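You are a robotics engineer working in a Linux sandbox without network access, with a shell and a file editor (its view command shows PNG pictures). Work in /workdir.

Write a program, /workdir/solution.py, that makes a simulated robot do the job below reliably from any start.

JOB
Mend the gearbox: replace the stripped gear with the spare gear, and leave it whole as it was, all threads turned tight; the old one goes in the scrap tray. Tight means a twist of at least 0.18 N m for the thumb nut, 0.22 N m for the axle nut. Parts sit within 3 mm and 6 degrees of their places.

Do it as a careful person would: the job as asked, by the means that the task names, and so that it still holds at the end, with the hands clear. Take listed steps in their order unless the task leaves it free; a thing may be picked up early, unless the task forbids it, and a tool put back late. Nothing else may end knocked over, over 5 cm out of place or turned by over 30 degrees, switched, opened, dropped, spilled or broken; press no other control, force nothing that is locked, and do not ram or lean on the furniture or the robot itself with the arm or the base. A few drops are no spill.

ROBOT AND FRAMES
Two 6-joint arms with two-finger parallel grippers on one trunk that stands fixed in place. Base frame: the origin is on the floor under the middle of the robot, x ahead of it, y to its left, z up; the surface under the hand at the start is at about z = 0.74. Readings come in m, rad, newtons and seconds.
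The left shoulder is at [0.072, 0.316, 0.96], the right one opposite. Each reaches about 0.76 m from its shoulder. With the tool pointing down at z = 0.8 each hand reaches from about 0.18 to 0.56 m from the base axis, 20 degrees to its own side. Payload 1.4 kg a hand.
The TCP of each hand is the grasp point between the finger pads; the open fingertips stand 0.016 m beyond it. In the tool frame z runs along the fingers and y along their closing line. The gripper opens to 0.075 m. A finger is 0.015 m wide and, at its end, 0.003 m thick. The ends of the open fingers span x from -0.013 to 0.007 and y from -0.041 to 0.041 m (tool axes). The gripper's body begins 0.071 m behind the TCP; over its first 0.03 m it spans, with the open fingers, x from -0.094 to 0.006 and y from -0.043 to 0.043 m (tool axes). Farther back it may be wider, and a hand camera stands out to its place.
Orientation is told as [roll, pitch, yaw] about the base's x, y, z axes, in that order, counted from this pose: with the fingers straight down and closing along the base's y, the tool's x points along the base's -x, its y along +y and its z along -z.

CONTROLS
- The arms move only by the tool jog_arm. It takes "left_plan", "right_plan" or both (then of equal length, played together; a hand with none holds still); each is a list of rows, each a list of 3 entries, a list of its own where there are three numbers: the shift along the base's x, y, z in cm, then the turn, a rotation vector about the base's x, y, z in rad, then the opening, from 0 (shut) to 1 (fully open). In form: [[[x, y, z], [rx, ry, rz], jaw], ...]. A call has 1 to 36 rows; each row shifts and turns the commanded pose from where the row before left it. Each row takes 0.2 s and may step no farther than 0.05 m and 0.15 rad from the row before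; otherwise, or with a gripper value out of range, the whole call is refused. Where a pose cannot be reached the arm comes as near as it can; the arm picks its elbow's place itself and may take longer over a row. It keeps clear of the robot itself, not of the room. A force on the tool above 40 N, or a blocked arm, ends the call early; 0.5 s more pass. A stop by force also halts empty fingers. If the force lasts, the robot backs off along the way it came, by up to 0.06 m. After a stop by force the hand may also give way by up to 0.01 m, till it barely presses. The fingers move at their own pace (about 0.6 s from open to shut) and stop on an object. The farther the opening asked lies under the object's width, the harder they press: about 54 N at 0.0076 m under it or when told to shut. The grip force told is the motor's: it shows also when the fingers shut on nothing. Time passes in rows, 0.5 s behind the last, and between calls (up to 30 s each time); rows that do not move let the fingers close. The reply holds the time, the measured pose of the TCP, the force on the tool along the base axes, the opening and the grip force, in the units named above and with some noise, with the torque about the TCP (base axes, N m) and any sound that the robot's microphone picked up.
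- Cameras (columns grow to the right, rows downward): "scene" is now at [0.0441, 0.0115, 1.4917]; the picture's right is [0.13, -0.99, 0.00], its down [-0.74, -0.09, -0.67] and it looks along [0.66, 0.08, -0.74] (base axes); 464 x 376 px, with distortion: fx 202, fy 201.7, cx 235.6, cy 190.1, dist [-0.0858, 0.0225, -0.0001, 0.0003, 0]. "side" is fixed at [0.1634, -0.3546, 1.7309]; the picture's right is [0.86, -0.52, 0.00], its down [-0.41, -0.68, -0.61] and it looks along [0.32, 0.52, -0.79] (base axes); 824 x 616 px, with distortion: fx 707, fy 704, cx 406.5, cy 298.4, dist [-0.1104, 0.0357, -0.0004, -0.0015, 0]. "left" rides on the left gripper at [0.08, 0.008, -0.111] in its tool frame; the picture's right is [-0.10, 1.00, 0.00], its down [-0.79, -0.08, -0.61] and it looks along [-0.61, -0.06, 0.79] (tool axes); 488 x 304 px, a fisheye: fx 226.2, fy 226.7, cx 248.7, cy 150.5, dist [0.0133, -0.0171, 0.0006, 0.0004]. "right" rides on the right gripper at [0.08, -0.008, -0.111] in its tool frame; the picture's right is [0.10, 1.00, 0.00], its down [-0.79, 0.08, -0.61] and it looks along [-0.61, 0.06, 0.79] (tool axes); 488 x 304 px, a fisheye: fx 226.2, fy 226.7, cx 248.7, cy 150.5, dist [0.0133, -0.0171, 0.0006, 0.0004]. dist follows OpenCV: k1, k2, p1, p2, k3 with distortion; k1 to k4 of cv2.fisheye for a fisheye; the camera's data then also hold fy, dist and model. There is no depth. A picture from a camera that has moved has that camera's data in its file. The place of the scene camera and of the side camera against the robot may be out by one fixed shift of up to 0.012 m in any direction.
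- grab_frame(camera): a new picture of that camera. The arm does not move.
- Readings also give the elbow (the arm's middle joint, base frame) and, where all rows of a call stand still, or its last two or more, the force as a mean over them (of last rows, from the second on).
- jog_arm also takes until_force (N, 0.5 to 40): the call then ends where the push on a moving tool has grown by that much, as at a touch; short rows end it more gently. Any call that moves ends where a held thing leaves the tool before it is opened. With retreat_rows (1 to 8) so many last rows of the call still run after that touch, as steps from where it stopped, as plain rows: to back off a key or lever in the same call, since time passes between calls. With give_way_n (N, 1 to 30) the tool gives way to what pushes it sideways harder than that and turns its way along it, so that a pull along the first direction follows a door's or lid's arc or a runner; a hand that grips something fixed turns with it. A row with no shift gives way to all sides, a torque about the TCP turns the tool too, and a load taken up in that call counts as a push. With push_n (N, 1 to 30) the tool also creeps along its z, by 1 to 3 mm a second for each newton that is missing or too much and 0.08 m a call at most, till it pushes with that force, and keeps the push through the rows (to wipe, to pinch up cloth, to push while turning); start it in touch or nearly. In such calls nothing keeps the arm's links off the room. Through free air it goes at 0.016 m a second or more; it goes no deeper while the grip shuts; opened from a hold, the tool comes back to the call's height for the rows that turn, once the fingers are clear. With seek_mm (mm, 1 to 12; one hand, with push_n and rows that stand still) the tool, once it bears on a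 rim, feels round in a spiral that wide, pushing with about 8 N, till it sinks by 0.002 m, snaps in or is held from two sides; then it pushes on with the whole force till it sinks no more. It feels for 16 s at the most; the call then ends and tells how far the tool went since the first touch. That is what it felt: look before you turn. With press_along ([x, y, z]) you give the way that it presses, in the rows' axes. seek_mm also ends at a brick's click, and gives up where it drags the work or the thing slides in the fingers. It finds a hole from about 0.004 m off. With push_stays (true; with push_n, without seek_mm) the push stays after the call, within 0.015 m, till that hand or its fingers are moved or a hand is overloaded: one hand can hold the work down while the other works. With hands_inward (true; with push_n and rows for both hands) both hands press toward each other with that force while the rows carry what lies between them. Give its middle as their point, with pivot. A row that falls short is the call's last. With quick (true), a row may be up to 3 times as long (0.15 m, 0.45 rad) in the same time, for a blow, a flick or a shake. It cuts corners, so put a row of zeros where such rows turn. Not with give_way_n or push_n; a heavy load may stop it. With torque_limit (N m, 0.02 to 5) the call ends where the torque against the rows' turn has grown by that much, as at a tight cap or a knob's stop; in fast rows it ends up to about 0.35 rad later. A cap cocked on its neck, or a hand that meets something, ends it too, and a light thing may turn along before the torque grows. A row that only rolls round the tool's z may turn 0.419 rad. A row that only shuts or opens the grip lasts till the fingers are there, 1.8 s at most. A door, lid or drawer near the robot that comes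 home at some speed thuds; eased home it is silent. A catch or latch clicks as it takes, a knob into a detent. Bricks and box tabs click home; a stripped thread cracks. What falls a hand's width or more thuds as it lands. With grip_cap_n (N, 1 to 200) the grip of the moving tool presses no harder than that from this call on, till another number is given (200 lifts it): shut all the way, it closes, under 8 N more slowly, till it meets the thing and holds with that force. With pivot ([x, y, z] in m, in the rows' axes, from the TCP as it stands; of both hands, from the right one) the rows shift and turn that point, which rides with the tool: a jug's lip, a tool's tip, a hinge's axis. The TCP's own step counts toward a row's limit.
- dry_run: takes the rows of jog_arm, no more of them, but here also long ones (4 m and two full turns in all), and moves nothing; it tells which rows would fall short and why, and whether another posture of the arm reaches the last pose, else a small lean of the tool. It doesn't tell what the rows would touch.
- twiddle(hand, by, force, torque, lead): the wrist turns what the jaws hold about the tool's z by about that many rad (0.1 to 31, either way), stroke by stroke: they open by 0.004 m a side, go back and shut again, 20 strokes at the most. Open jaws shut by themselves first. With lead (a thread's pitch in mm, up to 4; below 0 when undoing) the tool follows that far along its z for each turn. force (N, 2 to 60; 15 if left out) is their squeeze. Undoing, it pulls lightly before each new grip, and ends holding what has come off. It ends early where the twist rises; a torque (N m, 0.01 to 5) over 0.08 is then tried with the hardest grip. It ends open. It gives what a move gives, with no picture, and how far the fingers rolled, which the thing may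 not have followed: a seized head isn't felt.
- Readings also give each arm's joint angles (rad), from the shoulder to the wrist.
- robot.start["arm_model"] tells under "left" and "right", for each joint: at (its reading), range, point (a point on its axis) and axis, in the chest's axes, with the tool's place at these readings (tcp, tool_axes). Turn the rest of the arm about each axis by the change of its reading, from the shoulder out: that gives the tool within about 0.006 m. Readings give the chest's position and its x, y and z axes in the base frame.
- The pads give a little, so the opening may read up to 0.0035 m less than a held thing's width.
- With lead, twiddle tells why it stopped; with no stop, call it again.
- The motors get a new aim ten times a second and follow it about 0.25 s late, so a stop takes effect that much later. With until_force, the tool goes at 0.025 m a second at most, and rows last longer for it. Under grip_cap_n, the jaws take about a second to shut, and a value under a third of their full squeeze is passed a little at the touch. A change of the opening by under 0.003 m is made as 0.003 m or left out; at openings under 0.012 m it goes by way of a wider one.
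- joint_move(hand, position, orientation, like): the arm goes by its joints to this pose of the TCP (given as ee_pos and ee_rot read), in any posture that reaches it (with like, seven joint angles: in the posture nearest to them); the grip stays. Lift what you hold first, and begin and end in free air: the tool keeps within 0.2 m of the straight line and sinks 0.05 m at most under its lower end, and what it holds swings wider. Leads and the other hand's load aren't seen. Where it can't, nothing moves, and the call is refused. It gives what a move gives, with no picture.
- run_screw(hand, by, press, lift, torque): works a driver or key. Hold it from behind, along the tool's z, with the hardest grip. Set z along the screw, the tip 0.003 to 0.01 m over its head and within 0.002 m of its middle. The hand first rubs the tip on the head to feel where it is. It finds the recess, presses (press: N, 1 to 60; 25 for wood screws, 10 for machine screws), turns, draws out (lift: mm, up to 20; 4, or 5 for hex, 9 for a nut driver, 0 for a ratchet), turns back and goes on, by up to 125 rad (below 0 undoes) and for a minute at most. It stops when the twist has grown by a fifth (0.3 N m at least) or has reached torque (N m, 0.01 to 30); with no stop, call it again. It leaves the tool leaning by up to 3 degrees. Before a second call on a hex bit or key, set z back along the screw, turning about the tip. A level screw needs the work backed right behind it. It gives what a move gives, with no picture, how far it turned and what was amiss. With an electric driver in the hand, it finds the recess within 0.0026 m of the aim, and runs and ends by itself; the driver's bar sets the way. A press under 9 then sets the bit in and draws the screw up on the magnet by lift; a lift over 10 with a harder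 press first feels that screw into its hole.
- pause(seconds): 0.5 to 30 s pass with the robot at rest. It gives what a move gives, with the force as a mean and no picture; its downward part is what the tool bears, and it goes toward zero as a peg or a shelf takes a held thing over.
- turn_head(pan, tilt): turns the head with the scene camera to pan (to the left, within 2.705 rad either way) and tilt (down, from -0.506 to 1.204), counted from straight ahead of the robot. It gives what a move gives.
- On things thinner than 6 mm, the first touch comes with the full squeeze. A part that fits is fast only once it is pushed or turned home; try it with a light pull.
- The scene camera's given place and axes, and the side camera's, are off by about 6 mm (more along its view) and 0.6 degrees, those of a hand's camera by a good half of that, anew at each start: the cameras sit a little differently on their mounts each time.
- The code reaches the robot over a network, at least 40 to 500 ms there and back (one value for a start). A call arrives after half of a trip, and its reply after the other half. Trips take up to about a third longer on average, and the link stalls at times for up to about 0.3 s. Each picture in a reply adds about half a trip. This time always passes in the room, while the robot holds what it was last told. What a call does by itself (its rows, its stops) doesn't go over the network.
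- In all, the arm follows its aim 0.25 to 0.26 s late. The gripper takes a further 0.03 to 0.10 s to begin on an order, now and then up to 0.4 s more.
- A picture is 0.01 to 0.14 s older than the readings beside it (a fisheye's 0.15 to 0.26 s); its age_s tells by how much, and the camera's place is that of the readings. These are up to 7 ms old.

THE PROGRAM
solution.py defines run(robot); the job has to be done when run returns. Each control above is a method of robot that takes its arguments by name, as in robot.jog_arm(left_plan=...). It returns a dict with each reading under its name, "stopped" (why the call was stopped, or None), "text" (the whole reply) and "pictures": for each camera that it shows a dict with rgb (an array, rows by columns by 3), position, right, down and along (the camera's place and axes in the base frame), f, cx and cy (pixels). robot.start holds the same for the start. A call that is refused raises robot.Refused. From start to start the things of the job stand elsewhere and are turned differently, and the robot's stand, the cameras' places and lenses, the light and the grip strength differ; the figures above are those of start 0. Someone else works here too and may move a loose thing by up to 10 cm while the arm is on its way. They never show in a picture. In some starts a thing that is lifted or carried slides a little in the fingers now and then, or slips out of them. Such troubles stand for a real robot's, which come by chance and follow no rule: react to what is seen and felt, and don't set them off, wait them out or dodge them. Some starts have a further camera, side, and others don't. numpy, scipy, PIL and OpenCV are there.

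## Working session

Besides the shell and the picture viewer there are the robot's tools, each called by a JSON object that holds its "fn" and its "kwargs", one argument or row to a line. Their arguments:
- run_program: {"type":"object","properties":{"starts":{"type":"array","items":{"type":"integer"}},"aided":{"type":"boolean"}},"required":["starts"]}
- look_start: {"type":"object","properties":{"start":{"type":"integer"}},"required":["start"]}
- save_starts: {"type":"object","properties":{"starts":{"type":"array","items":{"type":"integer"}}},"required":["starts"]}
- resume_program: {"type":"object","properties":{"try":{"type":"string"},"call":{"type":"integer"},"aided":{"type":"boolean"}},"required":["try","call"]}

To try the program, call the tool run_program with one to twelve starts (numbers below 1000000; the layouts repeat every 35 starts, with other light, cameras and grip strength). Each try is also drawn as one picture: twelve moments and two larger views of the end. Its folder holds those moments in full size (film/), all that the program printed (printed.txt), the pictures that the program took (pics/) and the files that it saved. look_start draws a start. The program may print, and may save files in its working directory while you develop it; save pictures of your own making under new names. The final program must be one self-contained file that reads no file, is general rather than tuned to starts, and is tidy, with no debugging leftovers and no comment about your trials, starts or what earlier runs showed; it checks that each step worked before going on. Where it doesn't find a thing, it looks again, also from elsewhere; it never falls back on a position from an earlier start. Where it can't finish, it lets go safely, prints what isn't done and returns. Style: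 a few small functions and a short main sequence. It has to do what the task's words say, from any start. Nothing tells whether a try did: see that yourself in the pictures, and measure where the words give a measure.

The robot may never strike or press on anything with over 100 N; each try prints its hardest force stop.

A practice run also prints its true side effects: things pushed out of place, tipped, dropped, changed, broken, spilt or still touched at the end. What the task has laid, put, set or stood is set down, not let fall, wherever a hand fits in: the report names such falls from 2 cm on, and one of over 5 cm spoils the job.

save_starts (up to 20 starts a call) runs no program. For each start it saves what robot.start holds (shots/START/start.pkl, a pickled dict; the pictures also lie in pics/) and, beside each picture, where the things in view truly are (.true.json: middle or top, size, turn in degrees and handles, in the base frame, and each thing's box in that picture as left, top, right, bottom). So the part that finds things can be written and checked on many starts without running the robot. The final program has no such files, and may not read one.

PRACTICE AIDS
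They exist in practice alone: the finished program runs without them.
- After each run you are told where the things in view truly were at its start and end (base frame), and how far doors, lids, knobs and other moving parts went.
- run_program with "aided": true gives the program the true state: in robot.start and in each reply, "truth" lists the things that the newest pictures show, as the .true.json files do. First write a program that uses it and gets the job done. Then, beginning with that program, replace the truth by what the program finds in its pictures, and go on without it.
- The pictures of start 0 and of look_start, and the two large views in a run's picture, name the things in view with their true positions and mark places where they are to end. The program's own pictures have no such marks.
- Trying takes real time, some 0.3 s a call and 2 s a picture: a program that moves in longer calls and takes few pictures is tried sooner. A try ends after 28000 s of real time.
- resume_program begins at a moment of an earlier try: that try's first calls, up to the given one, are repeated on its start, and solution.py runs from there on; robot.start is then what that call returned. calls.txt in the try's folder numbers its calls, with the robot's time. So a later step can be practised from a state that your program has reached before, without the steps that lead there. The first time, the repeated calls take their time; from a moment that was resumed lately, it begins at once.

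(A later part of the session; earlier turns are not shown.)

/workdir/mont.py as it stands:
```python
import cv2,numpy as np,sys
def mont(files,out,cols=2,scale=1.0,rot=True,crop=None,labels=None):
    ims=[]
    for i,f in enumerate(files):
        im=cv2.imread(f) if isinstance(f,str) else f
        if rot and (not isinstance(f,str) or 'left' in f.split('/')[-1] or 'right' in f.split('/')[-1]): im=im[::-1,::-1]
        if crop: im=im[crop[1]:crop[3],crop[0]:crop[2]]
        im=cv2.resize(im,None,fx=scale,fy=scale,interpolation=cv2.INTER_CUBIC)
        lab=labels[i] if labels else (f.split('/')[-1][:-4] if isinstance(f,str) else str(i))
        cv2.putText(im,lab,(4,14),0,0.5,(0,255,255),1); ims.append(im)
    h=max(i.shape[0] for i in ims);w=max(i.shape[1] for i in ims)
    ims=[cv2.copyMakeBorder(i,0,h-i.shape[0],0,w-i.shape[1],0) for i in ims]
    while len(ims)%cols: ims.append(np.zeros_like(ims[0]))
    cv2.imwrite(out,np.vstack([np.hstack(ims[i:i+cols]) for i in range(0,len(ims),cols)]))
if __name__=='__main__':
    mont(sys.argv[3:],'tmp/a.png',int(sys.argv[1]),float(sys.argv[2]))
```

```bash
cd /workdir && cat src/parts.py src/arm.py
```

```text
from vis import *


# ---------------------------------------------------------------- the things of the job (sizes in mm)

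class Part:
    """A rigid thing. T is its pose, slack how far that may be out, period the turn after which it looks the same.

    seat is its place in the gearbox (y, z, yaw in degrees); grip is how it is held there: the height of the TCP
    over its foot, its width between the fingers, the opening to come with and the hand's yaw in degrees."""

    def __init__(self, name, solids, period=0, seat=(0, 0, 0), grip=(0, 0, 0, 0), clear=0):
        self.name, self.solids, self.period = name, solids, np.radians(period)
        self.seat = upright([0, seat[0] / 1e3, seat[1] / 1e3], np.radians(seat[2]))
        self.grip_z, self.width, self.opening = np.array(grip[:3]) / 1e3
        self.hand_yaw, self.clear = np.radians(grip[3]), clear / 1e3
        self.radius = max(solid.radius + norm(solid.T[:3, 3]) for solid in solids)
        self.is_long = period >= 180
        self.T, self.slack, self.shown, self.found = None, np.zeros(6), 0.0, 0.0


PIN_Y, PINION_Y, STUDS_Y, BRIDGE_Y = -42.9, -83.2, (47.7, -113.0), -32.6


def frame_solids():
    """What never comes off, with the origin on the table under the axle."""
    solids = [Solid(METAL, (36.9, 93.9), 22, 28.9, 't', y=-32.5),
              Solid(BRASS, 10.8, 28.9, 48), Solid(METAL, 5.85, 48, 132.7), Solid(METAL, 3.75, 132.7, 152.4, 'ts'),
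              Solid(BRASS, 9, 28.9, 31, 'tb', y=PIN_Y), Solid(METAL, 3.65, 31, 71.1, y=PIN_Y)]
    for foot, leg, screw in ((-131.8, -121, -136.7), (66.3, 56, 71.4)):
        solids += [Solid(BLACK, (34.7, 15), 0, 1.6, 't', y=foot), Solid(BLACK, (34.7, 5), 0, 22, '', y=leg)]
        solids += [Solid(METAL, 3.7, 2, 3, 't', x, screw) for x in (-21.8, 21.8)]
    for y in STUDS_Y:
        solids += [Solid(BRASS, hexagon(6.26), 28.9, 64, y=y, yaw=0.54), Solid(METAL, 2.9, 64, 84, 'ts', y=y)]
    return solids


def gear(name, material):
    return Part(name, [Solid(material, toothed(20, 22.3, 27.3), 0, 11.5, 't'),
                       Solid(material, toothed(10, 9.55, 14.6), 11.5, 28.7, 'th', bore=4.2)],
                36, (PIN_Y, 32, -90), (32, 27, 48, -54), 71)


def thumb_nut(name, y, hand_yaw):
    return Part(name, [Solid(BRASS, 13.06, 4.7, 15, 'tbsh', bore=3.1), Solid(BRASS, 7, 0, 4.7, '')],
                0, (y, 74, 0), (20, 25, 41, hand_yaw), 84)


def make_parts():
    holes = [Solid(ANY, r, 10, 10.05, 't', y=y - BRIDGE_Y)
             for r, y in ((13.7, 0), (4.9, PIN_Y), (3.3, STUDS_Y[0]), (3.3, STUDS_Y[1]))]
    spokes = [Solid(YELLOW, (2.8, 44.8), 4, 20.4, 't', yaw=k * np.pi / 3) for k in range(3)]
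    rounded = (np.abs(polar(1) / [65, 55]) ** 11).sum(1) ** (-1 / 11)
    parts = [
        Part('frame', frame_solids()),
        Part('pinion', [Solid(BRASS, toothed(12, 12, 16.7), 0, 11.9, 't'), Solid(METAL, 3.6, 11.9, 12.4, 't')],
             30, (PINION_Y, 32, 15)),
        gear('stripped gear', BROWN),
        gear('spare gear', WHITE),
        Part('output gear', [Solid(METAL, toothed(24, 27, 31.8), 0, 10.6, 't', yaw=np.pi / 24),
                             Solid(BLACK, 12.74, 10.6, 48),
                             Solid(BLACK, hexagon(9.36), 48, 77.1, 'tsh', yaw=np.pi / 2, bore=6.5)],
             60, (0, 48, 0), (44, 24.5, 45, 90), 152.4),
        Part('bridge', [Solid(RED, (20.9, 94.2), 0.7, 10)] + holes, 360, (BRIDGE_Y, 64, 0), (17, 41, 62, -90), 152.4),
        thumb_nut('near thumb nut', STUDS_Y[1], 0),
        thumb_nut('far thumb nut', STUDS_Y[0], 75),
        Part('wheel', [Solid(YELLOW, 48.9, 0, 24.4, 'th', bore=44.8), Solid(BLACK, 59.85, 6, 20.5, bore=48.9),
                       Solid(YELLOW, 18.8, 0, 36.5, 'ts'), Solid(ANY, hexagon(9.92), 36.5, 36.55, 't', yaw=np.pi / 2)]
             + spokes, 60, (0, 96, 0), (41, 37, 56, 90), 152.4),
        Part('spacer', [Solid(METAL, 14.78, 0, 9, 'tbsh', bore=4.76)], 0, (0, 133.3, 0), (18, 29, 50, 90), 152.4),
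        Part('axle nut', [Solid(BLUE, 18 + 1.7 * np.cos(5 * ANGLES), 5.7, 18.7, 'tb'), Solid(BLUE, 10, 0, 5.7, ''),
                          Solid(BRASS, 5.8, 0, 18.75, 'th', bore=4.2)], 72, (0, 142, -18), (19, 36, 58, 75), 152.4),
        Part('tray', [Solid(RED, rounded, 0, 28)], 180)]
    return {part.name: part for part in parts}
from parts import *


# ---------------------------------------------------------------- the arms

DOWN = np.diag([-1., 1., -1.])
JOINTS = [0, 1, 3, 4, 5, 6]
LAG = np.array([[9.5, 28, 11, 19, 16, 12], [9.5, 36, 17, 19, 16.5, 13]]) / 1e3  # by friction, going up and down
MOUNTS = {'left': pose([.0805, .0078, -.1105], rotation([-.4966, -.5473, 1.6017])),
          'right': pose([.0806, -.0080, -.1115], rotation([-.5335, -.4835, 1.4155]))}
FINGER = np.array([[7.5, 2.26, 13.3], [7.5, 6.93, -13.2], [7.5, 23.1, -52.2],  # the front face's outer edge
                   [-45.6, 0, -45], [-7.25, 0, 16], [7.5, 0, 13.3]]) / 1e3
OPEN = 0.075


class Failed(Exception):
    """A step that could not be done."""


def hand_pose(p, yaw, lean=0.0):
    """The tool at p, turned by yaw, its fingers leaning away from the camera by lean."""
    return pose(p, rotation([0, 0, yaw]) @ rotation([0, -lean, 0]) @ DOWN)


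def lean_of(T):
    return np.arctan2(T[2, 0], -T[2, 2])


def on_finger(points, sign, opening):
    return (points + [0, opening / 2, 0]) * [1, sign, 1]


def hand_points(opening):
    """Points on the underside of the fingers, the gripper's body and its camera, in the tool's frame."""
    levels = np.array([[-9, 3, 16], [-26, 7, -13], [-50, 23, -52], [-62, 23, -71]]) / 1e3
    levels = np.vstack([np.linspace(a, b, 5) for a, b in zip(levels, levels[1:])])
    finger = np.array([[x, y, z] for back, outer, z in levels for x in np.linspace(back, .0075, 7) for y in (0, outer)])
    grid = lambda x, y, z: np.stack(np.meshgrid(x, y, z), -1).reshape(-1, 3) / 1e3
    return np.vstack([on_finger(finger, 1, opening), on_finger(finger, -1, opening),
                      grid(np.linspace(-94, 7, 11), np.linspace(-46, 46, 10), [-71]),
                      grid(np.linspace(15, 98, 9), [-22, -11, 0, 11, 22], [-100])])


class Chain:
    """Kinematics of one arm."""

    def __init__(self, start, side):
        m, chest = start['arm_model'][side], np.array(start['chest position'])
        self.zero, self.limits = np.array(m['at'])[JOINTS], np.array(m['range'])[JOINTS]
        self.points, self.axes = np.array(m['point'])[JOINTS] + chest, unit(np.array(m['axis'])[JOINTS])
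        self.tool = pose(m['tcp'] + chest, Rot.from_matrix(np.array(m['tool_axes']).T).as_matrix())

    def forward(self, q, point=np.zeros(3)):
        """The tool's pose, and the Jacobian of a point in the tool."""
        T, points, axes = np.eye(4), [], []
        for on_axis, axis, angle in zip(self.points, self.axes, q - self.zero):
            points.append(apply(T, on_axis))
            axes.append(T[:3, :3] @ axis)
            R = rotation(axis * angle)
            T = T @ pose(on_axis - R @ on_axis, R)
        T, axes = T @ self.tool, np.array(axes)
        return T, np.vstack([np.cross(axes, apply(T, point) - points).T, axes.T])

    def inverse(self, T, q, point=np.zeros(3), margin=0.03):
        """Joint angles near q that put a point in the tool where T has it, with the tool turned as nearly so as can be."""
        weight = np.array([1, 1, 1, .03, .03, .03])
        low, high = self.limits[:, 0] + margin, self.limits[:, 1] - margin
        low[2] = 0.3 + margin
        q = np.clip(q, low, high)
        for _ in range(40):
            here, J = self.forward(q, point)
            error, J = difference(T @ pose(point), here @ pose(point)) * weight, J * weight[:, None]
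            step = np.linalg.solve(J.T @ J + 1e-6 * np.eye(6), J.T @ error)
            J[:, ((q <= low) & (step < 0)) | ((q >= high) & (step > 0))] = 0
            step = np.linalg.solve(J.T @ J + 1e-6 * np.eye(6), J.T @ error)
            if np.abs(step).max() < 1e-5:
                break
            q = np.clip(q + step * min(1, 0.3 / np.abs(step).max()), low, high)
        return q

    def bearing(self, p):
        x, y = p[:2] - self.points[0, :2]
        return np.arctan2(y, x)


class Arm:
    """One arm. Its poses are true ones: the readings, corrected by what its camera last showed."""

    def __init__(self, robot, side):
        self.robot, self.side, self.chain = robot, side, Chain(robot.start, side)
        self.mount, self.error = MOUNTS[side], np.zeros(6)
        self.opening, self.rows, self.point = OPEN, [], np.zeros(3)
        self.read(robot.start)
        self.aim = self.reading

    def read(self, reply):
        get = lambda name: np.array(reply[f'{self.side}_{name}'])
        self.stopped = reply['stopped'] or ('out of reach' if 'out of reach' in reply['text'] else None)
        self.width, self.force, self.torque = float(get('width')), get('wrist_force'), get('torque')
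        read = pose(get('ee_pos'), Rot.from_euler('xyz', get('ee_rot')).as_matrix() @ DOWN)
        q = get('joint angles')[JOINTS]
        T, J = self.chain.forward(q)
        JW = J.T * [100, 100, 100, 1, 1, 1]
        self.q = q + np.linalg.solve(JW @ J + np.eye(6), JW @ difference(read, T))
        self.reading = pose(read[:3, 3], self.chain.forward(self.q)[0][:3, :3])

    def heading(self, T):
        return np.kron(np.eye(2), rotation([0, 0, self.chain.bearing(T[:3, 3])]))

    @property
    def tool(self):
        return moved(self.reading, self.heading(self.reading) @ self.error)

    def correct(self, tool):
        self.error = self.heading(tool).T @ difference(tool, self.reading)

    def as_read(self, T):
        return moved(T, -self.heading(T) @ self.error)

    def shortfall(self, T, margin=0.1):
        """By what angle the tool would miss T, with a margin kept in every joint."""
        T, bearing = self.as_read(T), self.chain.bearing(T[:3, 3])
        guess = np.array([-bearing, 0.7, 1.4, 1.0, 1.57, wrapped(yaw_of(T) - bearing)])
        return norm(difference(T, self.chain.forward(self.chain.inverse(T, guess, margin=margin))[0]))

    def picture(self):
        return View(self.robot.grab_frame(camera=self.side)['pictures'][self.side])

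    def view(self):
        """A picture from the hand, with the gripper itself marked as not free."""
        view, tool = self.picture(), self.tool
        view.T = tool @ self.mount
        root = np.array([[7.5, 24, -52], [7.5, 25, -66], [-70, 24, -70], [-70, 0, -70], [7.5, 0, -66]]) / 1e3
        tip = FINGER[[0, 1, 4, 5]] + [0, 0, 0.001]
        patches = [on_finger(patch, sign, self.width) for sign in (-1, 1)
                   for patch in (np.vstack([tip, [-.026, 0, -.013]]), np.vstack([FINGER[1:5], root]))]
        patches.append(np.array([[x, y * (0.045 + 0.3 * self.width), z] for y in np.linspace(-1, 1, 7)
                                 for x, z in ((0.008, -0.058), (0.008, -0.13))]))
        for patch in patches:
            hull = cv2.convexHull(np.round(view.project(apply(tool, patch))).astype(np.int32))
            cv2.fillPoly(view.free, [hull], 0)
            cv2.polylines(view.free, [hull], True, 0, 3)
        return view

    def calibrate(self):
        """Find how the camera sits on the hand, from the outlines of the open fingers; how well they showed."""
        view, so_far = self.picture(), np.zeros(6)
        spans = [(0, 1, .1, .9, 14), (1, 2, .1, .9, 20), (3, 4, .25, .85, 20), (5, 0, .2, .8, 4)]
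        points = np.vstack([FINGER[a] + np.linspace(t0, t1, n)[:, None] * (FINGER[b] - FINGER[a])
                            for a, b, t0, t1, n in spans])
        along = np.vstack([np.tile(unit(FINGER[b] - FINGER[a]) / 500, (n, 1)) for a, b, _, _, n in spans])
        X = np.vstack([on_finger(points, sign, OPEN) for sign in (1, -1)])
        along = np.vstack([along * [sign, 1, sign] for sign in (1, -1)])
        view.T, sides = MOUNTS[self.side], np.tile([[LIGHT], [BLACK]], len(X))
        for reach in (10, 4, 2):
            normal = normals(view, X, along)[0]
            step, sure = settle(-jacobian(view, X, normal, view.T[:3, 3]), find_edges(view, X, normal, sides, reach),
                                2.0, np.repeat([0.0025, 0.005], 3), so_far, reach)
            so_far += step
            view.T = moved(view.T, step)
        self.mount = view.T
        return min(half.mean() for half in np.split(sure, 2))

    def resync(self):
        """Put the command where the arm is."""
        self.aim = self.reading
        angles = Rot.from_matrix(self.aim[:3, :3] @ DOWN).as_euler('xyz')
        self.read(self.robot.joint_move(hand=self.side, position=self.aim[:3, 3].tolist(), orientation=angles.tolist()))

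    def queue(self, aims):
        """Add rows that run through these commanded poses."""
        for T in aims:
            d = difference(T, self.aim)
            n = int(max(norm(d[:3]) / 0.045, norm(d[3:]) / 0.145)) + 1
            self.rows += [[(d[:3] * 100 / n).tolist(), (d[3:] / n).tolist(), float(self.opening / OPEN)]] * n
            self.aim = T

    def play(self, aims=(), **options):
        """Run the queued rows, then these commanded poses; True unless the call was stopped."""
        self.queue(aims)
        rows, self.rows = self.rows, []
        for i in range(0, len(rows), 36):
            self.read(self.robot.jog_arm(**{self.side + '_plan': rows[i:i + 36]}, **options))
            if self.stopped:
                return False
        return True

    def leading(self, path):
        """Commands for a path of joint angles, each joint led by as much as its friction makes it lag."""
        path = np.array([self.q] + list(path))
        ahead = path[np.minimum(np.arange(1, len(path)) + 1, len(path) - 1)] - path[:-1]
        way, aims = np.zeros(6), []
        for q, step in zip(path[1:], ahead):
            way = np.where(np.abs(step) > 1e-5, np.sign(step), way) * (np.ptp(path, axis=0) > 0.002)
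            lead = q + way * np.where(way > 0, *LAG)
            aims.append(self.chain.forward(np.clip(lead, *(self.chain.limits.T + [[0.003], [-0.003]])))[0])
        return aims

    def follow(self, path, rest=2, **options):
        aims = self.leading(path)
        return self.play(aims + aims[-1:] * rest, **options)

    def joints(self, poses):
        path = [self.q]
        for T in poses:
            path.append(self.chain.inverse(self.as_read(T), path[-1], self.point))
        return path[1:]

    def eased(self, poses, speed):
        """A pose for each row on the way through these, gently starting and ending."""
        poses = [self.tool] + list(poses)
        steps = [difference(b, a) for a, b in zip(poses, poses[1:])]
        time = np.cumsum([0] + [max(norm(d[:3]) / speed, norm(d[3:]) / 0.13) + 1e-6 for d in steps])
        s = np.linspace(0, 1, int(1.5 * time[-1]) + 3)[1:]
        index = np.interp(s * s * (3 - 2 * s) * time[-1], time, range(len(time))) * (1 - 1e-9)
        return [moved(poses[int(k)], steps[int(k)] * (k % 1)) for k in index]

    def go(self, *poses, speed=0.03, **options):
        return self.follow(self.joints(self.eased(poses, speed)), **options)

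    def nudge(self, shift):
        """A small level shift of the working point by the wrist alone, whose joints move finest."""
        step = np.zeros(6)
        step[3:5] = np.linalg.solve(self.chain.forward(self.q, self.point)[1][:2, 3:5], shift[:2])
        self.follow([self.q + step * s for s in (0.5, 1)])

    def grip(self, opening, **options):
        self.opening = opening
        self.play([self.aim] * 2, **options)
```

```bash
cd /workdir && cat src/bench.py src/job.py
```

```text
from arm import *


# ---------------------------------------------------------------- the bench: what stands where, and getting about

ON_SEAT = np.array([0, 0, 0, 0, 0, 0.1])
ON_TABLE = np.array([0.005, 0.005, 0, 0, 0, 0.1])
IN_HAND = np.array([0.002, 0.002, 0.002, 0.03, 0.03, 0.05])
TRACKED, LOST = np.repeat([0.003, 0.015], 3), np.repeat([0.01, 0.06], 3)
NEAR, WIDE = (8, 3, 2), (22, 10, 4, 2)
PAD = np.array([0.002, 0, 0.008])
CELL, MAP_CORNER, MAP_SIZE = 0.002, np.array([0.0, -0.7]), (500, 750)
SEEN = 0.4


class Slipped(Failed):
    """The part is not in the fingers."""


def grasp_pose(part, p, yaw, lean=0.0):
    return hand_pose(p + [0, 0, part.grip_z - PAD[2]], yaw, lean) @ pose(-PAD)


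def underside(part):
    return np.vstack([apply(solid.T, spaced(solid.outline * scale, solid.z[0], 0.008))
                      for solid in part.solids[:2] for scale in (1, 0.7, 0.4, 0.1)])


def height_map(parts, margin):
    """How high things reach within margin of each cell of the table."""
    heights = np.full(MAP_SIZE, TABLE_Z, np.float32)
    for solid, T in sorted(placed(parts), key=lambda item: item[0].z[1] + item[1][2, 3]):
        top = apply(T, np.insert(solid.outline, 2, solid.z[1], 1))
        cv2.fillPoly(heights, [np.round((top[:, 1::-1] - MAP_CORNER[::-1]) / CELL).astype(np.int32)], top[:, 2].max())
    return cv2.dilate(heights, cv2.getStructuringElement(cv2.MORPH_ELLIPSE, (2 * int(margin / CELL) + 1,) * 2))


def heights_under(heights, X):
    i, j = np.clip(np.round((X[:, :2] - MAP_CORNER) / CELL).astype(int), 0, np.array(MAP_SIZE) - 1).T
    return heights[i, j]


def clears(heights, X, gap):
    """Whether the points stay gap above all that stands on the table."""
    under = heights_under(heights, X)
    return np.all((under < TABLE_Z + 0.001) | (X[:, 2] > under + gap))


class Bench:
    """What is known of the things on the table, and the arms' ways of looking and moving among them."""

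    def __init__(self, robot):
        self.robot, self.parts = robot, make_parts()
        self.left, self.right = Arm(robot, 'left'), Arm(robot, 'right')
        self.frame, self.mounted = self.parts['frame'], []
        self.held = self.in_hand = None

    def standing(self, *without):
        return [part for part in self.parts.values() if part.T is not None and part not in (self.held, *without)]

    def seat(self, part):
        return self.frame.T @ part.seat

    def hand_yaw(self, part):
        """The left hand's yaw for gripping the part on its seat."""
        bearing = self.left.chain.bearing(self.seat(part)[:3, 3])
        return bearing + np.clip(wrapped(yaw_of(self.frame.T) + part.hand_yaw - bearing), -1.85, 1.75)

    def fit(self, view, arm, part=None, slack=TRACKED, reach=NEAR):
        """Correct the arm's pose, the held part's and that of one more part from a picture of that arm's."""
        fitted = list(self.mounted) if arm is self.left else []
        for p in fitted:
            p.slack = ON_SEAT * (0 < p.period < np.pi)
        if part not in (None, self.held, *fitted):
            part.slack = ON_TABLE
            fitted.append(part)
        if self.held:
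            self.held.T, self.held.slack = arm.tool @ self.in_hand, IN_HAND
            fitted.append(self.held)
        view.T = arm.tool @ arm.mount
        align(view, fitted, self.standing(*fitted), arm.tool[:3, 3], slack, reach, self.held)
        arm.correct(view.T @ inv(arm.mount))
        if self.held:
            self.in_hand = inv(arm.tool) @ self.held.T

    def gearbox_found(self):
        shown = sum(part.shown for part in self.mounted)
        return sum(part.found * part.shown for part in self.mounted) / shown if shown > 60 else None

    def look(self, arm, part=None):
        """Take a picture and fit what is known to it, more widely if the gearbox is not where it was thought."""
        view, error, known = arm.view(), arm.error, {p: p.T for p in self.standing()}
        for slack, reach in ((TRACKED, NEAR), (LOST, WIDE)) if arm is self.left else ((LOST, NEAR),):
            self.fit(view, arm, part, slack, reach)
            if arm is self.right or (self.gearbox_found() or 1) > SEEN:
                break
            arm.error = error
            for p, T in known.items():
                p.T = T
        return view

    def check_grip(self, arm):
        if self.held and arm.width < self.held.width - 0.008:
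            part, self.held, arm.point = self.held, None, np.zeros(3)
            raise Slipped(f'the {part.name} left the fingers')

    def move(self, arm, *poses, **options):
        """Go through poses in free air; fail if something is in the way or the held part is gone."""
        stopped = None if arm.go(*poses, **options) else arm.stopped
        if stopped:
            arm.resync()
        self.check_grip(arm)
        if stopped:
            raise Failed(f'the {arm.side} arm was stopped: {stopped}')

    def travel(self, arm, goal):
        """Go to a pose over all that is in the way, and no higher than that needs."""
        heights, points = height_map(self.standing(), 0.012), hand_points(max(arm.width, arm.opening))
        if self.held:
            points = np.vstack([points, apply(self.in_hand, underside(self.held))])
        a, b = (np.r_[T[:3, 3], yaw_of(T), lean_of(T)] for T in (arm.tool, goal))
        for end in (a, b):
            end[3] = arm.chain.bearing(end) + wrapped(end[3] - arm.chain.bearing(end))
        way = np.linspace(a, b, 2 + int(max(norm(b[:2] - a[:2]) / 0.01, norm(b[3:] - a[3:]) / 0.08)))
        X = [apply(hand_pose(w[:3], *w[3:]), points) for w in way]
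        need = np.maximum(way[:, 2] + 0.015 + [(heights_under(heights, x) - x[:, 2]).max() for x in X], min(a[2], b[2]))
        need[0], need[-1] = max(need[0], a[2]), max(need[-1], b[2])
        need = ndimage.maximum_filter1d(need, 3)
        way[:, 2] = np.minimum(np.maximum.accumulate(need), np.maximum.accumulate(need[::-1])[::-1])
        self.move(arm, *[hand_pose(w[:3], *w[3:]) for w in way], goal)
        arm.resync()
        self.check_grip(arm)

    def rest(self, arm):
        self.travel(arm, hand_pose([0.3, arm.chain.points[0, 1], 0.95], 0))

    def trim(self, arm, goal, tolerance):
        """Nudge the working point level with the table till it is over where goal has it."""
        for _ in range(2):
            off = apply(goal, arm.point) - apply(arm.tool, arm.point)
            if abs(off[2]) > 0.002 or norm(off[:2]) > 0.004:
                self.move(arm, goal, speed=0.006)
            elif norm(off[:2]) > tolerance:
                arm.nudge(off)

    def hold(self, arm, part):
        """Note that the shut fingers have the part, which they have centred."""
        if abs(arm.width - part.width) > 0.005:
            arm.grip(part.opening)
            raise Slipped(f'the fingers missed the {part.name}')
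        self.mounted = [p for p in self.mounted if p is not part]
        self.held, self.in_hand = part, inv(arm.tool) @ part.T
        self.in_hand[1, 3] -= apply(self.in_hand, np.array([0, 0, part.grip_z - PAD[2]]))[1]
        arm.point = self.in_hand[:3, 3].copy()

    def let_go(self, arm, rise=0.025):
        """Open the fingers with no strain left in the arm, and draw them up."""
        arm.resync()
        arm.grip(self.held.opening)
        self.held, arm.point = None, np.zeros(3)
        self.move(arm, raised(arm.tool, rise), speed=0.01)
from bench import *


# ---------------------------------------------------------------- finding the things

LEANS = np.radians([0, 30, 45, 55])


def place_gearbox(bench, T):
    for part in bench.mounted:
        part.T = T @ inv(bench.frame.T) @ part.T if part is not bench.frame else part.T
    bench.frame.T = T


def gearbox_poses(bench, view):
    """Where the gearbox may stand: under something like its axle nut, turned so that its bridge lies on red."""
    nut, bridge = bench.parts['axle nut'], bench.parts['bridge']
    level = np.array([0, 0, nut.seat[2, 3]])
    end = apply(bridge.seat, np.array([[x, y, 0.01] for x in (-0.015, 0.015) for y in np.linspace(-0.09, -0.03, 7)]))
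    for _, T in likely_poses(view, nut, np.array([0.5, view.T[1, 3], TABLE_Z]) + level, 0.25, backdrop=ANY):
        poses = [upright(T[:3, 3] - level, yaw) for yaw in np.radians(np.arange(0, 360, 3))]
        red = [view.likeness[view.pixels(view.project(apply(G, end)))][:, RED].mean() for G in poses]
        yield poses[np.argmax(ndimage.gaussian_filter1d(red, 2, mode='wrap'))]


def find_gearbox(bench):
    arm, whole = bench.left, [part for part in bench.parts.values() if part.name not in ('spare gear', 'tray')]
    for y in (0.26, 0.1, 0.34):
        bench.travel(arm, hand_pose([0.41, y, 0.99], 0, 0.35))
        view = arm.view()
        for T in list(gearbox_poses(bench, view)):
            bench.mounted, arm.error = whole, np.zeros(6)
            for part in whole:
                part.T = T @ part.seat
            bench.fit(view, arm, None, LOST, WIDE)
            if (bench.gearbox_found() or 0) > SEEN:
                return
        bench.mounted, arm.error = [], np.zeros(6)
        for part in whole:
            part.T = None
    raise Failed('the gearbox was not found')


def square_up(bench):
    """Look at the gearbox from several places, and set its pose so that the hand's way between them agrees."""
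    arm, seen, read = bench.left, [], []
    for offset in ([-0.04, -0.05, 0.2], [-0.04, 0.05, 0.2], [-0.04, -0.05, 0.2], [-0.04, -0.16, 0.2]):
        bench.travel(arm, hand_pose(bench.frame.T[:3, 3] + offset, 0, 0.15))
        view = arm.view()
        bench.fit(view, arm, None, LOST, WIDE)
        for part in bench.mounted:
            if not part.is_long:
                find_turn(view, part, bench.standing(part))
        bench.fit(view, arm)
        if (bench.gearbox_found() or 0) > SEEN:
            seen.append(apply(inv(bench.frame.T), arm.tool[:3, 3])[:2] @ [1, 1j])
            read.append(arm.reading[:2, 3] @ [1, 1j])
        if len(seen) > 1:
            yaw = np.angle(np.vdot(np.array(seen) - np.mean(seen), np.array(read) - np.mean(read)))
            origin = np.mean(read) - np.mean(seen) * np.exp(1j * yaw)
            change = upright([origin.real, origin.imag, TABLE_Z], yaw) @ inv(bench.frame.T)
            arm.correct(change @ arm.tool)
            for part in bench.mounted:
                part.T = change @ part.T
    if len(seen) < 3:
        raise Failed('the gearbox could not be measured')


def wake(bench, arm):
    """Raise the open hand and learn how its camera sits."""
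    arm.resync()
    bench.move(arm, raised(arm.tool, 0.97 - arm.tool[2, 3]))
    sign = np.sign(arm.chain.points[0, 1])
    for y, yaw in ((0.2, -0.9), (0.12, -1.4), (0.3, -0.3)):
        bench.move(arm, hand_pose([0.28, y * sign, 0.97], yaw * sign))
        if arm.calibrate() > SEEN:
            return
    raise Failed(f'the {arm.side} camera does not show the fingers')


def views_of_table(bench):
    """Pictures of the table from the head and, from more and more places, from the left hand."""
    scene = lambda: View(bench.robot.grab_frame(camera='scene')['pictures']['scene'])
    yield scene()
    if not bench.held:
        for x, y, yaw in ((-0.02, 0, 0), (-0.12, -0.15, -0.5), (-0.15, 0.05, 0.8), (-0.2, -0.1, 0), (0, -0.2, 0.8)):
            bench.travel(bench.left, hand_pose(bench.frame.T[:3, 3] + [x, y, 0.22], yaw, 0.15))
            yield bench.look(bench.left)
            yield scene()
    for pan in (0.4, -0.4, 0.0):
        bench.robot.turn_head(pan=pan, tilt=1.0)
        yield scene()


def whereabouts(bench, part):
    """Poses that a loose part may have: the last one known, then what ever more pictures suggest."""
    if part.T is not None:
        yield part.T
    part.T = None
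    for view in views_of_table(bench):
        for score, T in likely_poses(view, part, np.array([0.5, 0.1, TABLE_Z]), 0.45):
            if score > 0.35 and all(norm(T[:2, 3] - p.T[:2, 3]) > 0.02 for p in bench.standing(part)):
                yield T
                part.T = None
    raise Failed(f'the {part.name} was not found')


def sight(bench, arm, part):
    """Whether a picture from where the hand is shows the loose part, where it was thought to be or near there."""
    view, guess = bench.look(arm), part.T
    error = arm.error
    nearby = [T for _, T in likely_poses(view, part, guess[:3, 3], 0.12)
              if all(norm(T[:2, 3] - p.T[:2, 3]) > 0.02 for p in bench.standing(part))]
    for part.T in [guess] + nearby:
        arm.error = error
        bench.fit(view, arm, part, TRACKED if arm is bench.left else LOST)
        find_turn(view, part, bench.standing(part))
        bench.fit(view, arm, part, TRACKED if arm is bench.left else LOST)
        if part.found > SEEN and part.shown > 15:
            return True
    arm.error, part.T = error, guess
    return False


# ---------------------------------------------------------------- taking from the table and setting down

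def has_room(bench, arm, part, tool, heights):
    """Whether the open hand fits at this pose, short of the table's unknown far side and left end."""
    X = apply(tool, hand_points(part.opening))
    bounds = np.maximum(bench.frame.T[:2, 3] + [0.1, 0.24], tool[:2, 3] + 0.05)
    return (clears(heights, X, 0.008) and np.all(X[:, :2] < bounds)
            and arm.shortfall(tool) < 0.01 and arm.shortfall(raised(tool, 0.04), 0.05) < 0.03)


def grasp_yaw(bench, arm, lean, part, T, heights, either_way=False):
    """The handiest yaw for gripping a part that stands at T in the way it has to be held on its seat, if there is one."""
    bearing, period = arm.chain.bearing(T[:3, 3]), min(part.period or 0.25, np.pi * (2 - either_way))
    first = wrapped(yaw_of(T) + bench.hand_yaw(part) - yaw_of(bench.seat(part)) - bearing, period)
    for off in sorted(first + period * np.arange(-8, 9), key=abs):
        if abs(off) < 2 and has_room(bench, arm, part, grasp_pose(part, T[:3, 3], bearing + off, lean), heights):
            return bearing + off


def choose_grasp(bench, part, arm, lean):
    """Arm, yaw and lean for taking a part from the table, and whether that is the hold wished for."""
    heights = height_map(bench.standing(part), 0.006)
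    others = [(a, slant, True) for a in (arm, other_arm(bench, arm)) for slant in LEANS]
    for a, slant, makeshift in [(arm, lean, False)] + others:
        yaw = grasp_yaw(bench, a, slant, part, part.T, heights, makeshift)
        if yaw is not None:
            return a, yaw, slant, not makeshift


def other_arm(bench, arm):
    return bench.right if arm is bench.left else bench.left


def make_way(bench, arm):
    """Have the other arm out of this one's way."""
    other = other_arm(bench, arm)
    if norm(other.tool[:2, 3] - [0.3, other.chain.points[0, 1]]) > 0.03:
        bench.rest(other)


def locate(bench, part, arm, lean=0.0):
    """Find a loose part and stand a hand over it; return how that hand is to take it."""
    for part.T in whereabouts(bench, part):
        for _ in range(3):
            grasp, guess = choose_grasp(bench, part, arm, lean), part.T
            if grasp is None:
                break
            hand, yaw, slant, _ = grasp
            make_way(bench, hand)
            hand.opening = part.opening
            bench.travel(hand, raised(grasp_pose(part, guess[:3, 3], yaw, slant), 0.035))
            if not sight(bench, hand, part):
                break
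            grasp = choose_grasp(bench, part, arm, lean)
            if grasp and grasp[0] is hand and grasp[2] == slant and abs(grasp[1] - yaw) < 0.15 \
                    and norm(part.T[:2, 3] - guess[:2, 3]) < 0.01:
                return grasp


def take(bench, arm, part, goal):
    """From just above, grip a part that stands free or on its seat."""
    bench.move(arm, goal, speed=0.006)
    bench.trim(arm, goal, 0.0015)
    arm.grip(0, grip_cap_n=40)
    bench.hold(arm, part)


def fetch(bench, part, arm, lean=0.0):
    """Take a part from the table with this arm and lean, by way of another spot if it can't be had so where it is."""
    for _ in range(3):
        hand, yaw, slant, as_wished = locate(bench, part, arm, lean)
        take(bench, hand, part, grasp_pose(part, part.T[:3, 3], yaw, slant))
        bench.move(hand, raised(hand.tool, 0.025), speed=0.01)
        if as_wished:
            return
        park(bench, hand, arm, lean)
    raise Failed(f'the {part.name} could not be gripped as needed')


def free_spot(bench, arm, next_arm, next_lean):
    """The nearest pose on the table in which the held part can be left, and taken again with that arm and lean."""
    part, lean = bench.held, lean_of(inv(bench.in_hand))
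    wide, close = (height_map(bench.standing(), margin) for margin in (0.028, 0.014))
    here, end = apply(arm.tool, arm.point), bench.frame.T[1, 3] + 0.16
    spots = [np.array([x, y, TABLE_Z]) for x in np.arange(0.28, 0.5, 0.02) for y in np.arange(-0.1, end, 0.02)]
    foot, turn = underside(part), yaw_of(inv(bench.in_hand))
    for p in sorted(spots, key=lambda p: norm(p - here)):
        for off in (0, 0.5, -0.5, 1, -1, 1.5, -1.5):
            T = upright(p, arm.chain.bearing(p) + off - turn)
            X = apply(T, foot)
            if (X[:, 0].min() > 0.245 and clears(wide, X, 1)
                    and has_room(bench, arm, part, T @ inv(bench.in_hand), close)
                    and grasp_yaw(bench, next_arm, next_lean, part, T, close) is not None):
                return T
    raise Failed(f'there is no free spot for the {part.name}')


def set_down(bench, arm, T):
    """From just above, lower the held part to the pose T and leave it there."""
    part = bench.held
    for depth in (0.004, 0.009, 0.014):
        goal = raised(T, -depth) @ inv(bench.in_hand)
        bench.move(arm, goal, speed=0.006)
        if arm.tool[2, 3] > goal[2, 3] + 0.002:
            break
    stands = arm.tool @ bench.in_hand
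    if stands[2, 3] > T[2, 3] + 0.008:
        bench.move(arm, raised(arm.tool, 0.03), speed=0.01)
        raise Failed(f'something is in the way of the {part.name}')
    part.T = upright([*stands[:2, 3], T[2, 3]], yaw_of(stands))
    bench.let_go(arm)


def park(bench, arm, next_arm, next_lean=0.0):
    T = free_spot(bench, arm, next_arm, next_lean)
    bench.travel(arm, raised(T, 0.022) @ inv(bench.in_hand))
    bench.look(arm)
    set_down(bench, arm, T)


# ---------------------------------------------------------------- off and on the gearbox

def lift_off(bench):
    """Draw the held part up till it is clear of what it sat on."""
    arm, part = bench.left, bench.held
    top = bench.frame.T[2, 3] + part.clear + 0.006
    bench.move(arm, raised(arm.tool, top - apply(arm.tool, arm.point)[2]), speed=0.008)
    if apply(arm.tool, arm.point)[2] < top - 0.005:
        bench.move(arm, raised(arm.tool, 0.008), speed=0.008)
    if apply(arm.tool, arm.point)[2] < top - 0.005:
        raise Failed(f'the {part.name} does not come off')


def take_off(bench, part):
    arm = bench.left
    arm.opening, goal = part.opening, grasp_pose(part, bench.seat(part)[:3, 3], bench.hand_yaw(part))
    bench.travel(arm, raised(goal, 0.025))
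    bench.look(arm)
    take(bench, arm, part, goal)
    lift_off(bench)


TRIES = [(0, 0, 0), (0, 0, 0), (0, 0, 1), (0, 0, -1), (1, 0, 0), (-1, 0, 0), (0, 1, 0), (0, -1, 0),
         (1, 1, 2), (-1, -1, -2), (1, -1, 1), (-1, 1, -1), (2, 0, 0), (-2, 0, 0), (0, 2, 0), (0, -2, 0)]


def lower_onto(bench, seat, depth):
    """Lower the held part down its pin till it is within depth of seat; where it catches, lift, look and aim anew."""
    arm, part = bench.left, bench.held
    height = lambda: (arm.tool @ bench.in_hand)[2, 3] - seat[2, 3]
    level = bench.frame.T[2, 3] + part.clear - seat[2, 3] + 0.004
    bench.travel(arm, raised(seat, level + 0.012) @ inv(bench.in_hand))
    bench.look(arm)
    for x, y, turn in TRIES:
        offset = upright([0.0009 * x, 0.0009 * y, 0], 0.0009 * turn / part.radius)
        aim = lambda h: raised(seat @ offset, h) @ inv(bench.in_hand)
        bench.move(arm, aim(level), speed=0.005)
        bench.look(arm)
        arm.point = bench.in_hand[:3, 3].copy()
        bench.trim(arm, aim(height()), 0.0006)
        while True:
            target = max(height() - 0.014, -0.004)
            bench.move(arm, aim(target), speed=0.004)
            if height() < depth:
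                return
            if height() > target + 0.004:
                break
        level = height() + 0.003
        bench.move(arm, aim(level + 0.003), speed=0.005)
    raise Failed(f'the {part.name} does not go on')
```

```bash
cd /workdir && cat src/dev.py solution.py; cat ov.py; ls runs old2 attic
```

```text
import sys;sys.path.insert(0,'/workdir')
from dev import *
from job import *
R=np.radians
def run(robot):
    b=load(robot,'018_start0/state_885.pkl');arm=b.left;P=b.parts;lg=b.robot;g=b.held;trace(b)
    arm.point=b.in_hand[:3,3].copy();b.right.point=np.zeros(3)
    try:
        for name in('spare gear','output gear','bridge'):
            p=P[name];print('=====',name)
            if not b.held: fetch(b,p,arm)
            lower_onto(b,b.seat(p),.003)
            p.T=b.seat(p);b.let_go(arm,.03);b.mounted.append(p);b.look(arm);print(truth(b,name));save(b,name)
        fetch(b,P['near thumb nut'],arm);save(b)
    finally:
        dump(b)
"""python3 ov.py run scale cols tags|numbers [crop] -> tmp/a.png pictures with the model's edges"""
import sys,pickle;sys.path.insert(0,'/workdir/src')
from bench import *
import glob,importlib.util
spec=importlib.util.spec_from_file_location('mont','/workdir/mont.py');M=importlib.util.module_from_spec(spec);spec.loader.exec_module(M)
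class Fake:
    def __init__(s,pic): s.pic=pic
    def grab_frame(s,camera): return {'pictures':{camera:s.pic}}
def view_of(r):
    a=Arm.__new__(Arm);a.robot=Fake(r['pic']);a.side=r['side'];a.mount=r['mount'];a.width=r['width']
    a.__class__=type('A',(Arm,),{'tool':r['tool']});return a.view()
def parts_of(r):
    P=make_parts()
    for k,T in r['poses'].items(): P[k].T=T
    return P
def overlay(view,parts,scale=2,crop=None,dots=True):
    im=(255*np.clip(view.rgb[...,::-1]/235,0,1)**.7).astype(np.uint8);im=cv2.resize(im,None,fx=scale,fy=scale,interpolation=cv2.INTER_CUBIC)
    if dots:
        fr=cv2.resize(view.free,None,fx=scale,fy=scale,interpolation=cv2.INTER_NEAREST);im[cv2.morphologyEx(fr,cv2.MORPH_GRADIENT,np.ones((2,2)))>0]=(255,0,255)
        X,n,sides,weight,_=visible_edges(view,parts,[])
        if len(X):
            w,t=match(*find_edges(view,X,n,sides,2),np.zeros(len(X)),.6)
            for p,ww in zip(view.project(X),w): cv2.circle(im,tuple(np.round(((p+.5)*scale-.5)*16).astype(int)),12,(0,255,0) if ww>.5 else (0,0,255) if ww<.2 else (0,160,255),-1,cv2.LINE_AA,4)
    if crop: im=im[int(crop[1]*scale):int(crop[3]*scale),int(crop[0]*scale):int(crop[2]*scale)]
    return im
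if __name__=='__main__':
    log,views=pickle.load(open(glob.glob(f'runs/{sys.argv[1]}*/log.pkl')[0],'rb'))
    sel=sys.argv[4].split(',');views=[r for r in views if r['tag'] in sel or str(r['n']) in sel or sel==['all'] or any('-' in s and s[0].isdigit() and int(s.split('-')[0])<=r['n']<=int(s.split('-')[1]) for s in sel)]
    crop=(134,30,364,240) if 'crop' in sys.argv else None
    M.mont([overlay(view_of(r),[p for p in parts_of(r).values() if p.T is not None],float(sys.argv[2]),crop,'plain' not in sys.argv) for r in views],'tmp/a.png',int(sys.argv[3]),1,labels=[f"{r['n']} {r['tag']}" for r in views])
attic:
arm.py
crops.py
dbg.py
devlog.py
fitfinger.py
kin.py
model0.py
model1.py
parts.py
shapefit.py
show.py
t1.py
t10.py
t11.py
t12.py
t2.py
t3.py
t4.py
t5.py
t6.py
t7.py
t8.py
t9.py
vis.py

old2:
arm.py
dev.py
model1.py
parts.py
vis.py

runs:
003_start0
004_start0
005_start0
005_start7
006_start0
007_start3
008_start25
008_start3
009_start0
010_start0
011_start0
012_start0
013_start0
014_start0
015_start0
016_start0
017_start0
018_start0
019_start0
020_start0cat: src/dev.py: No such file or directory
```

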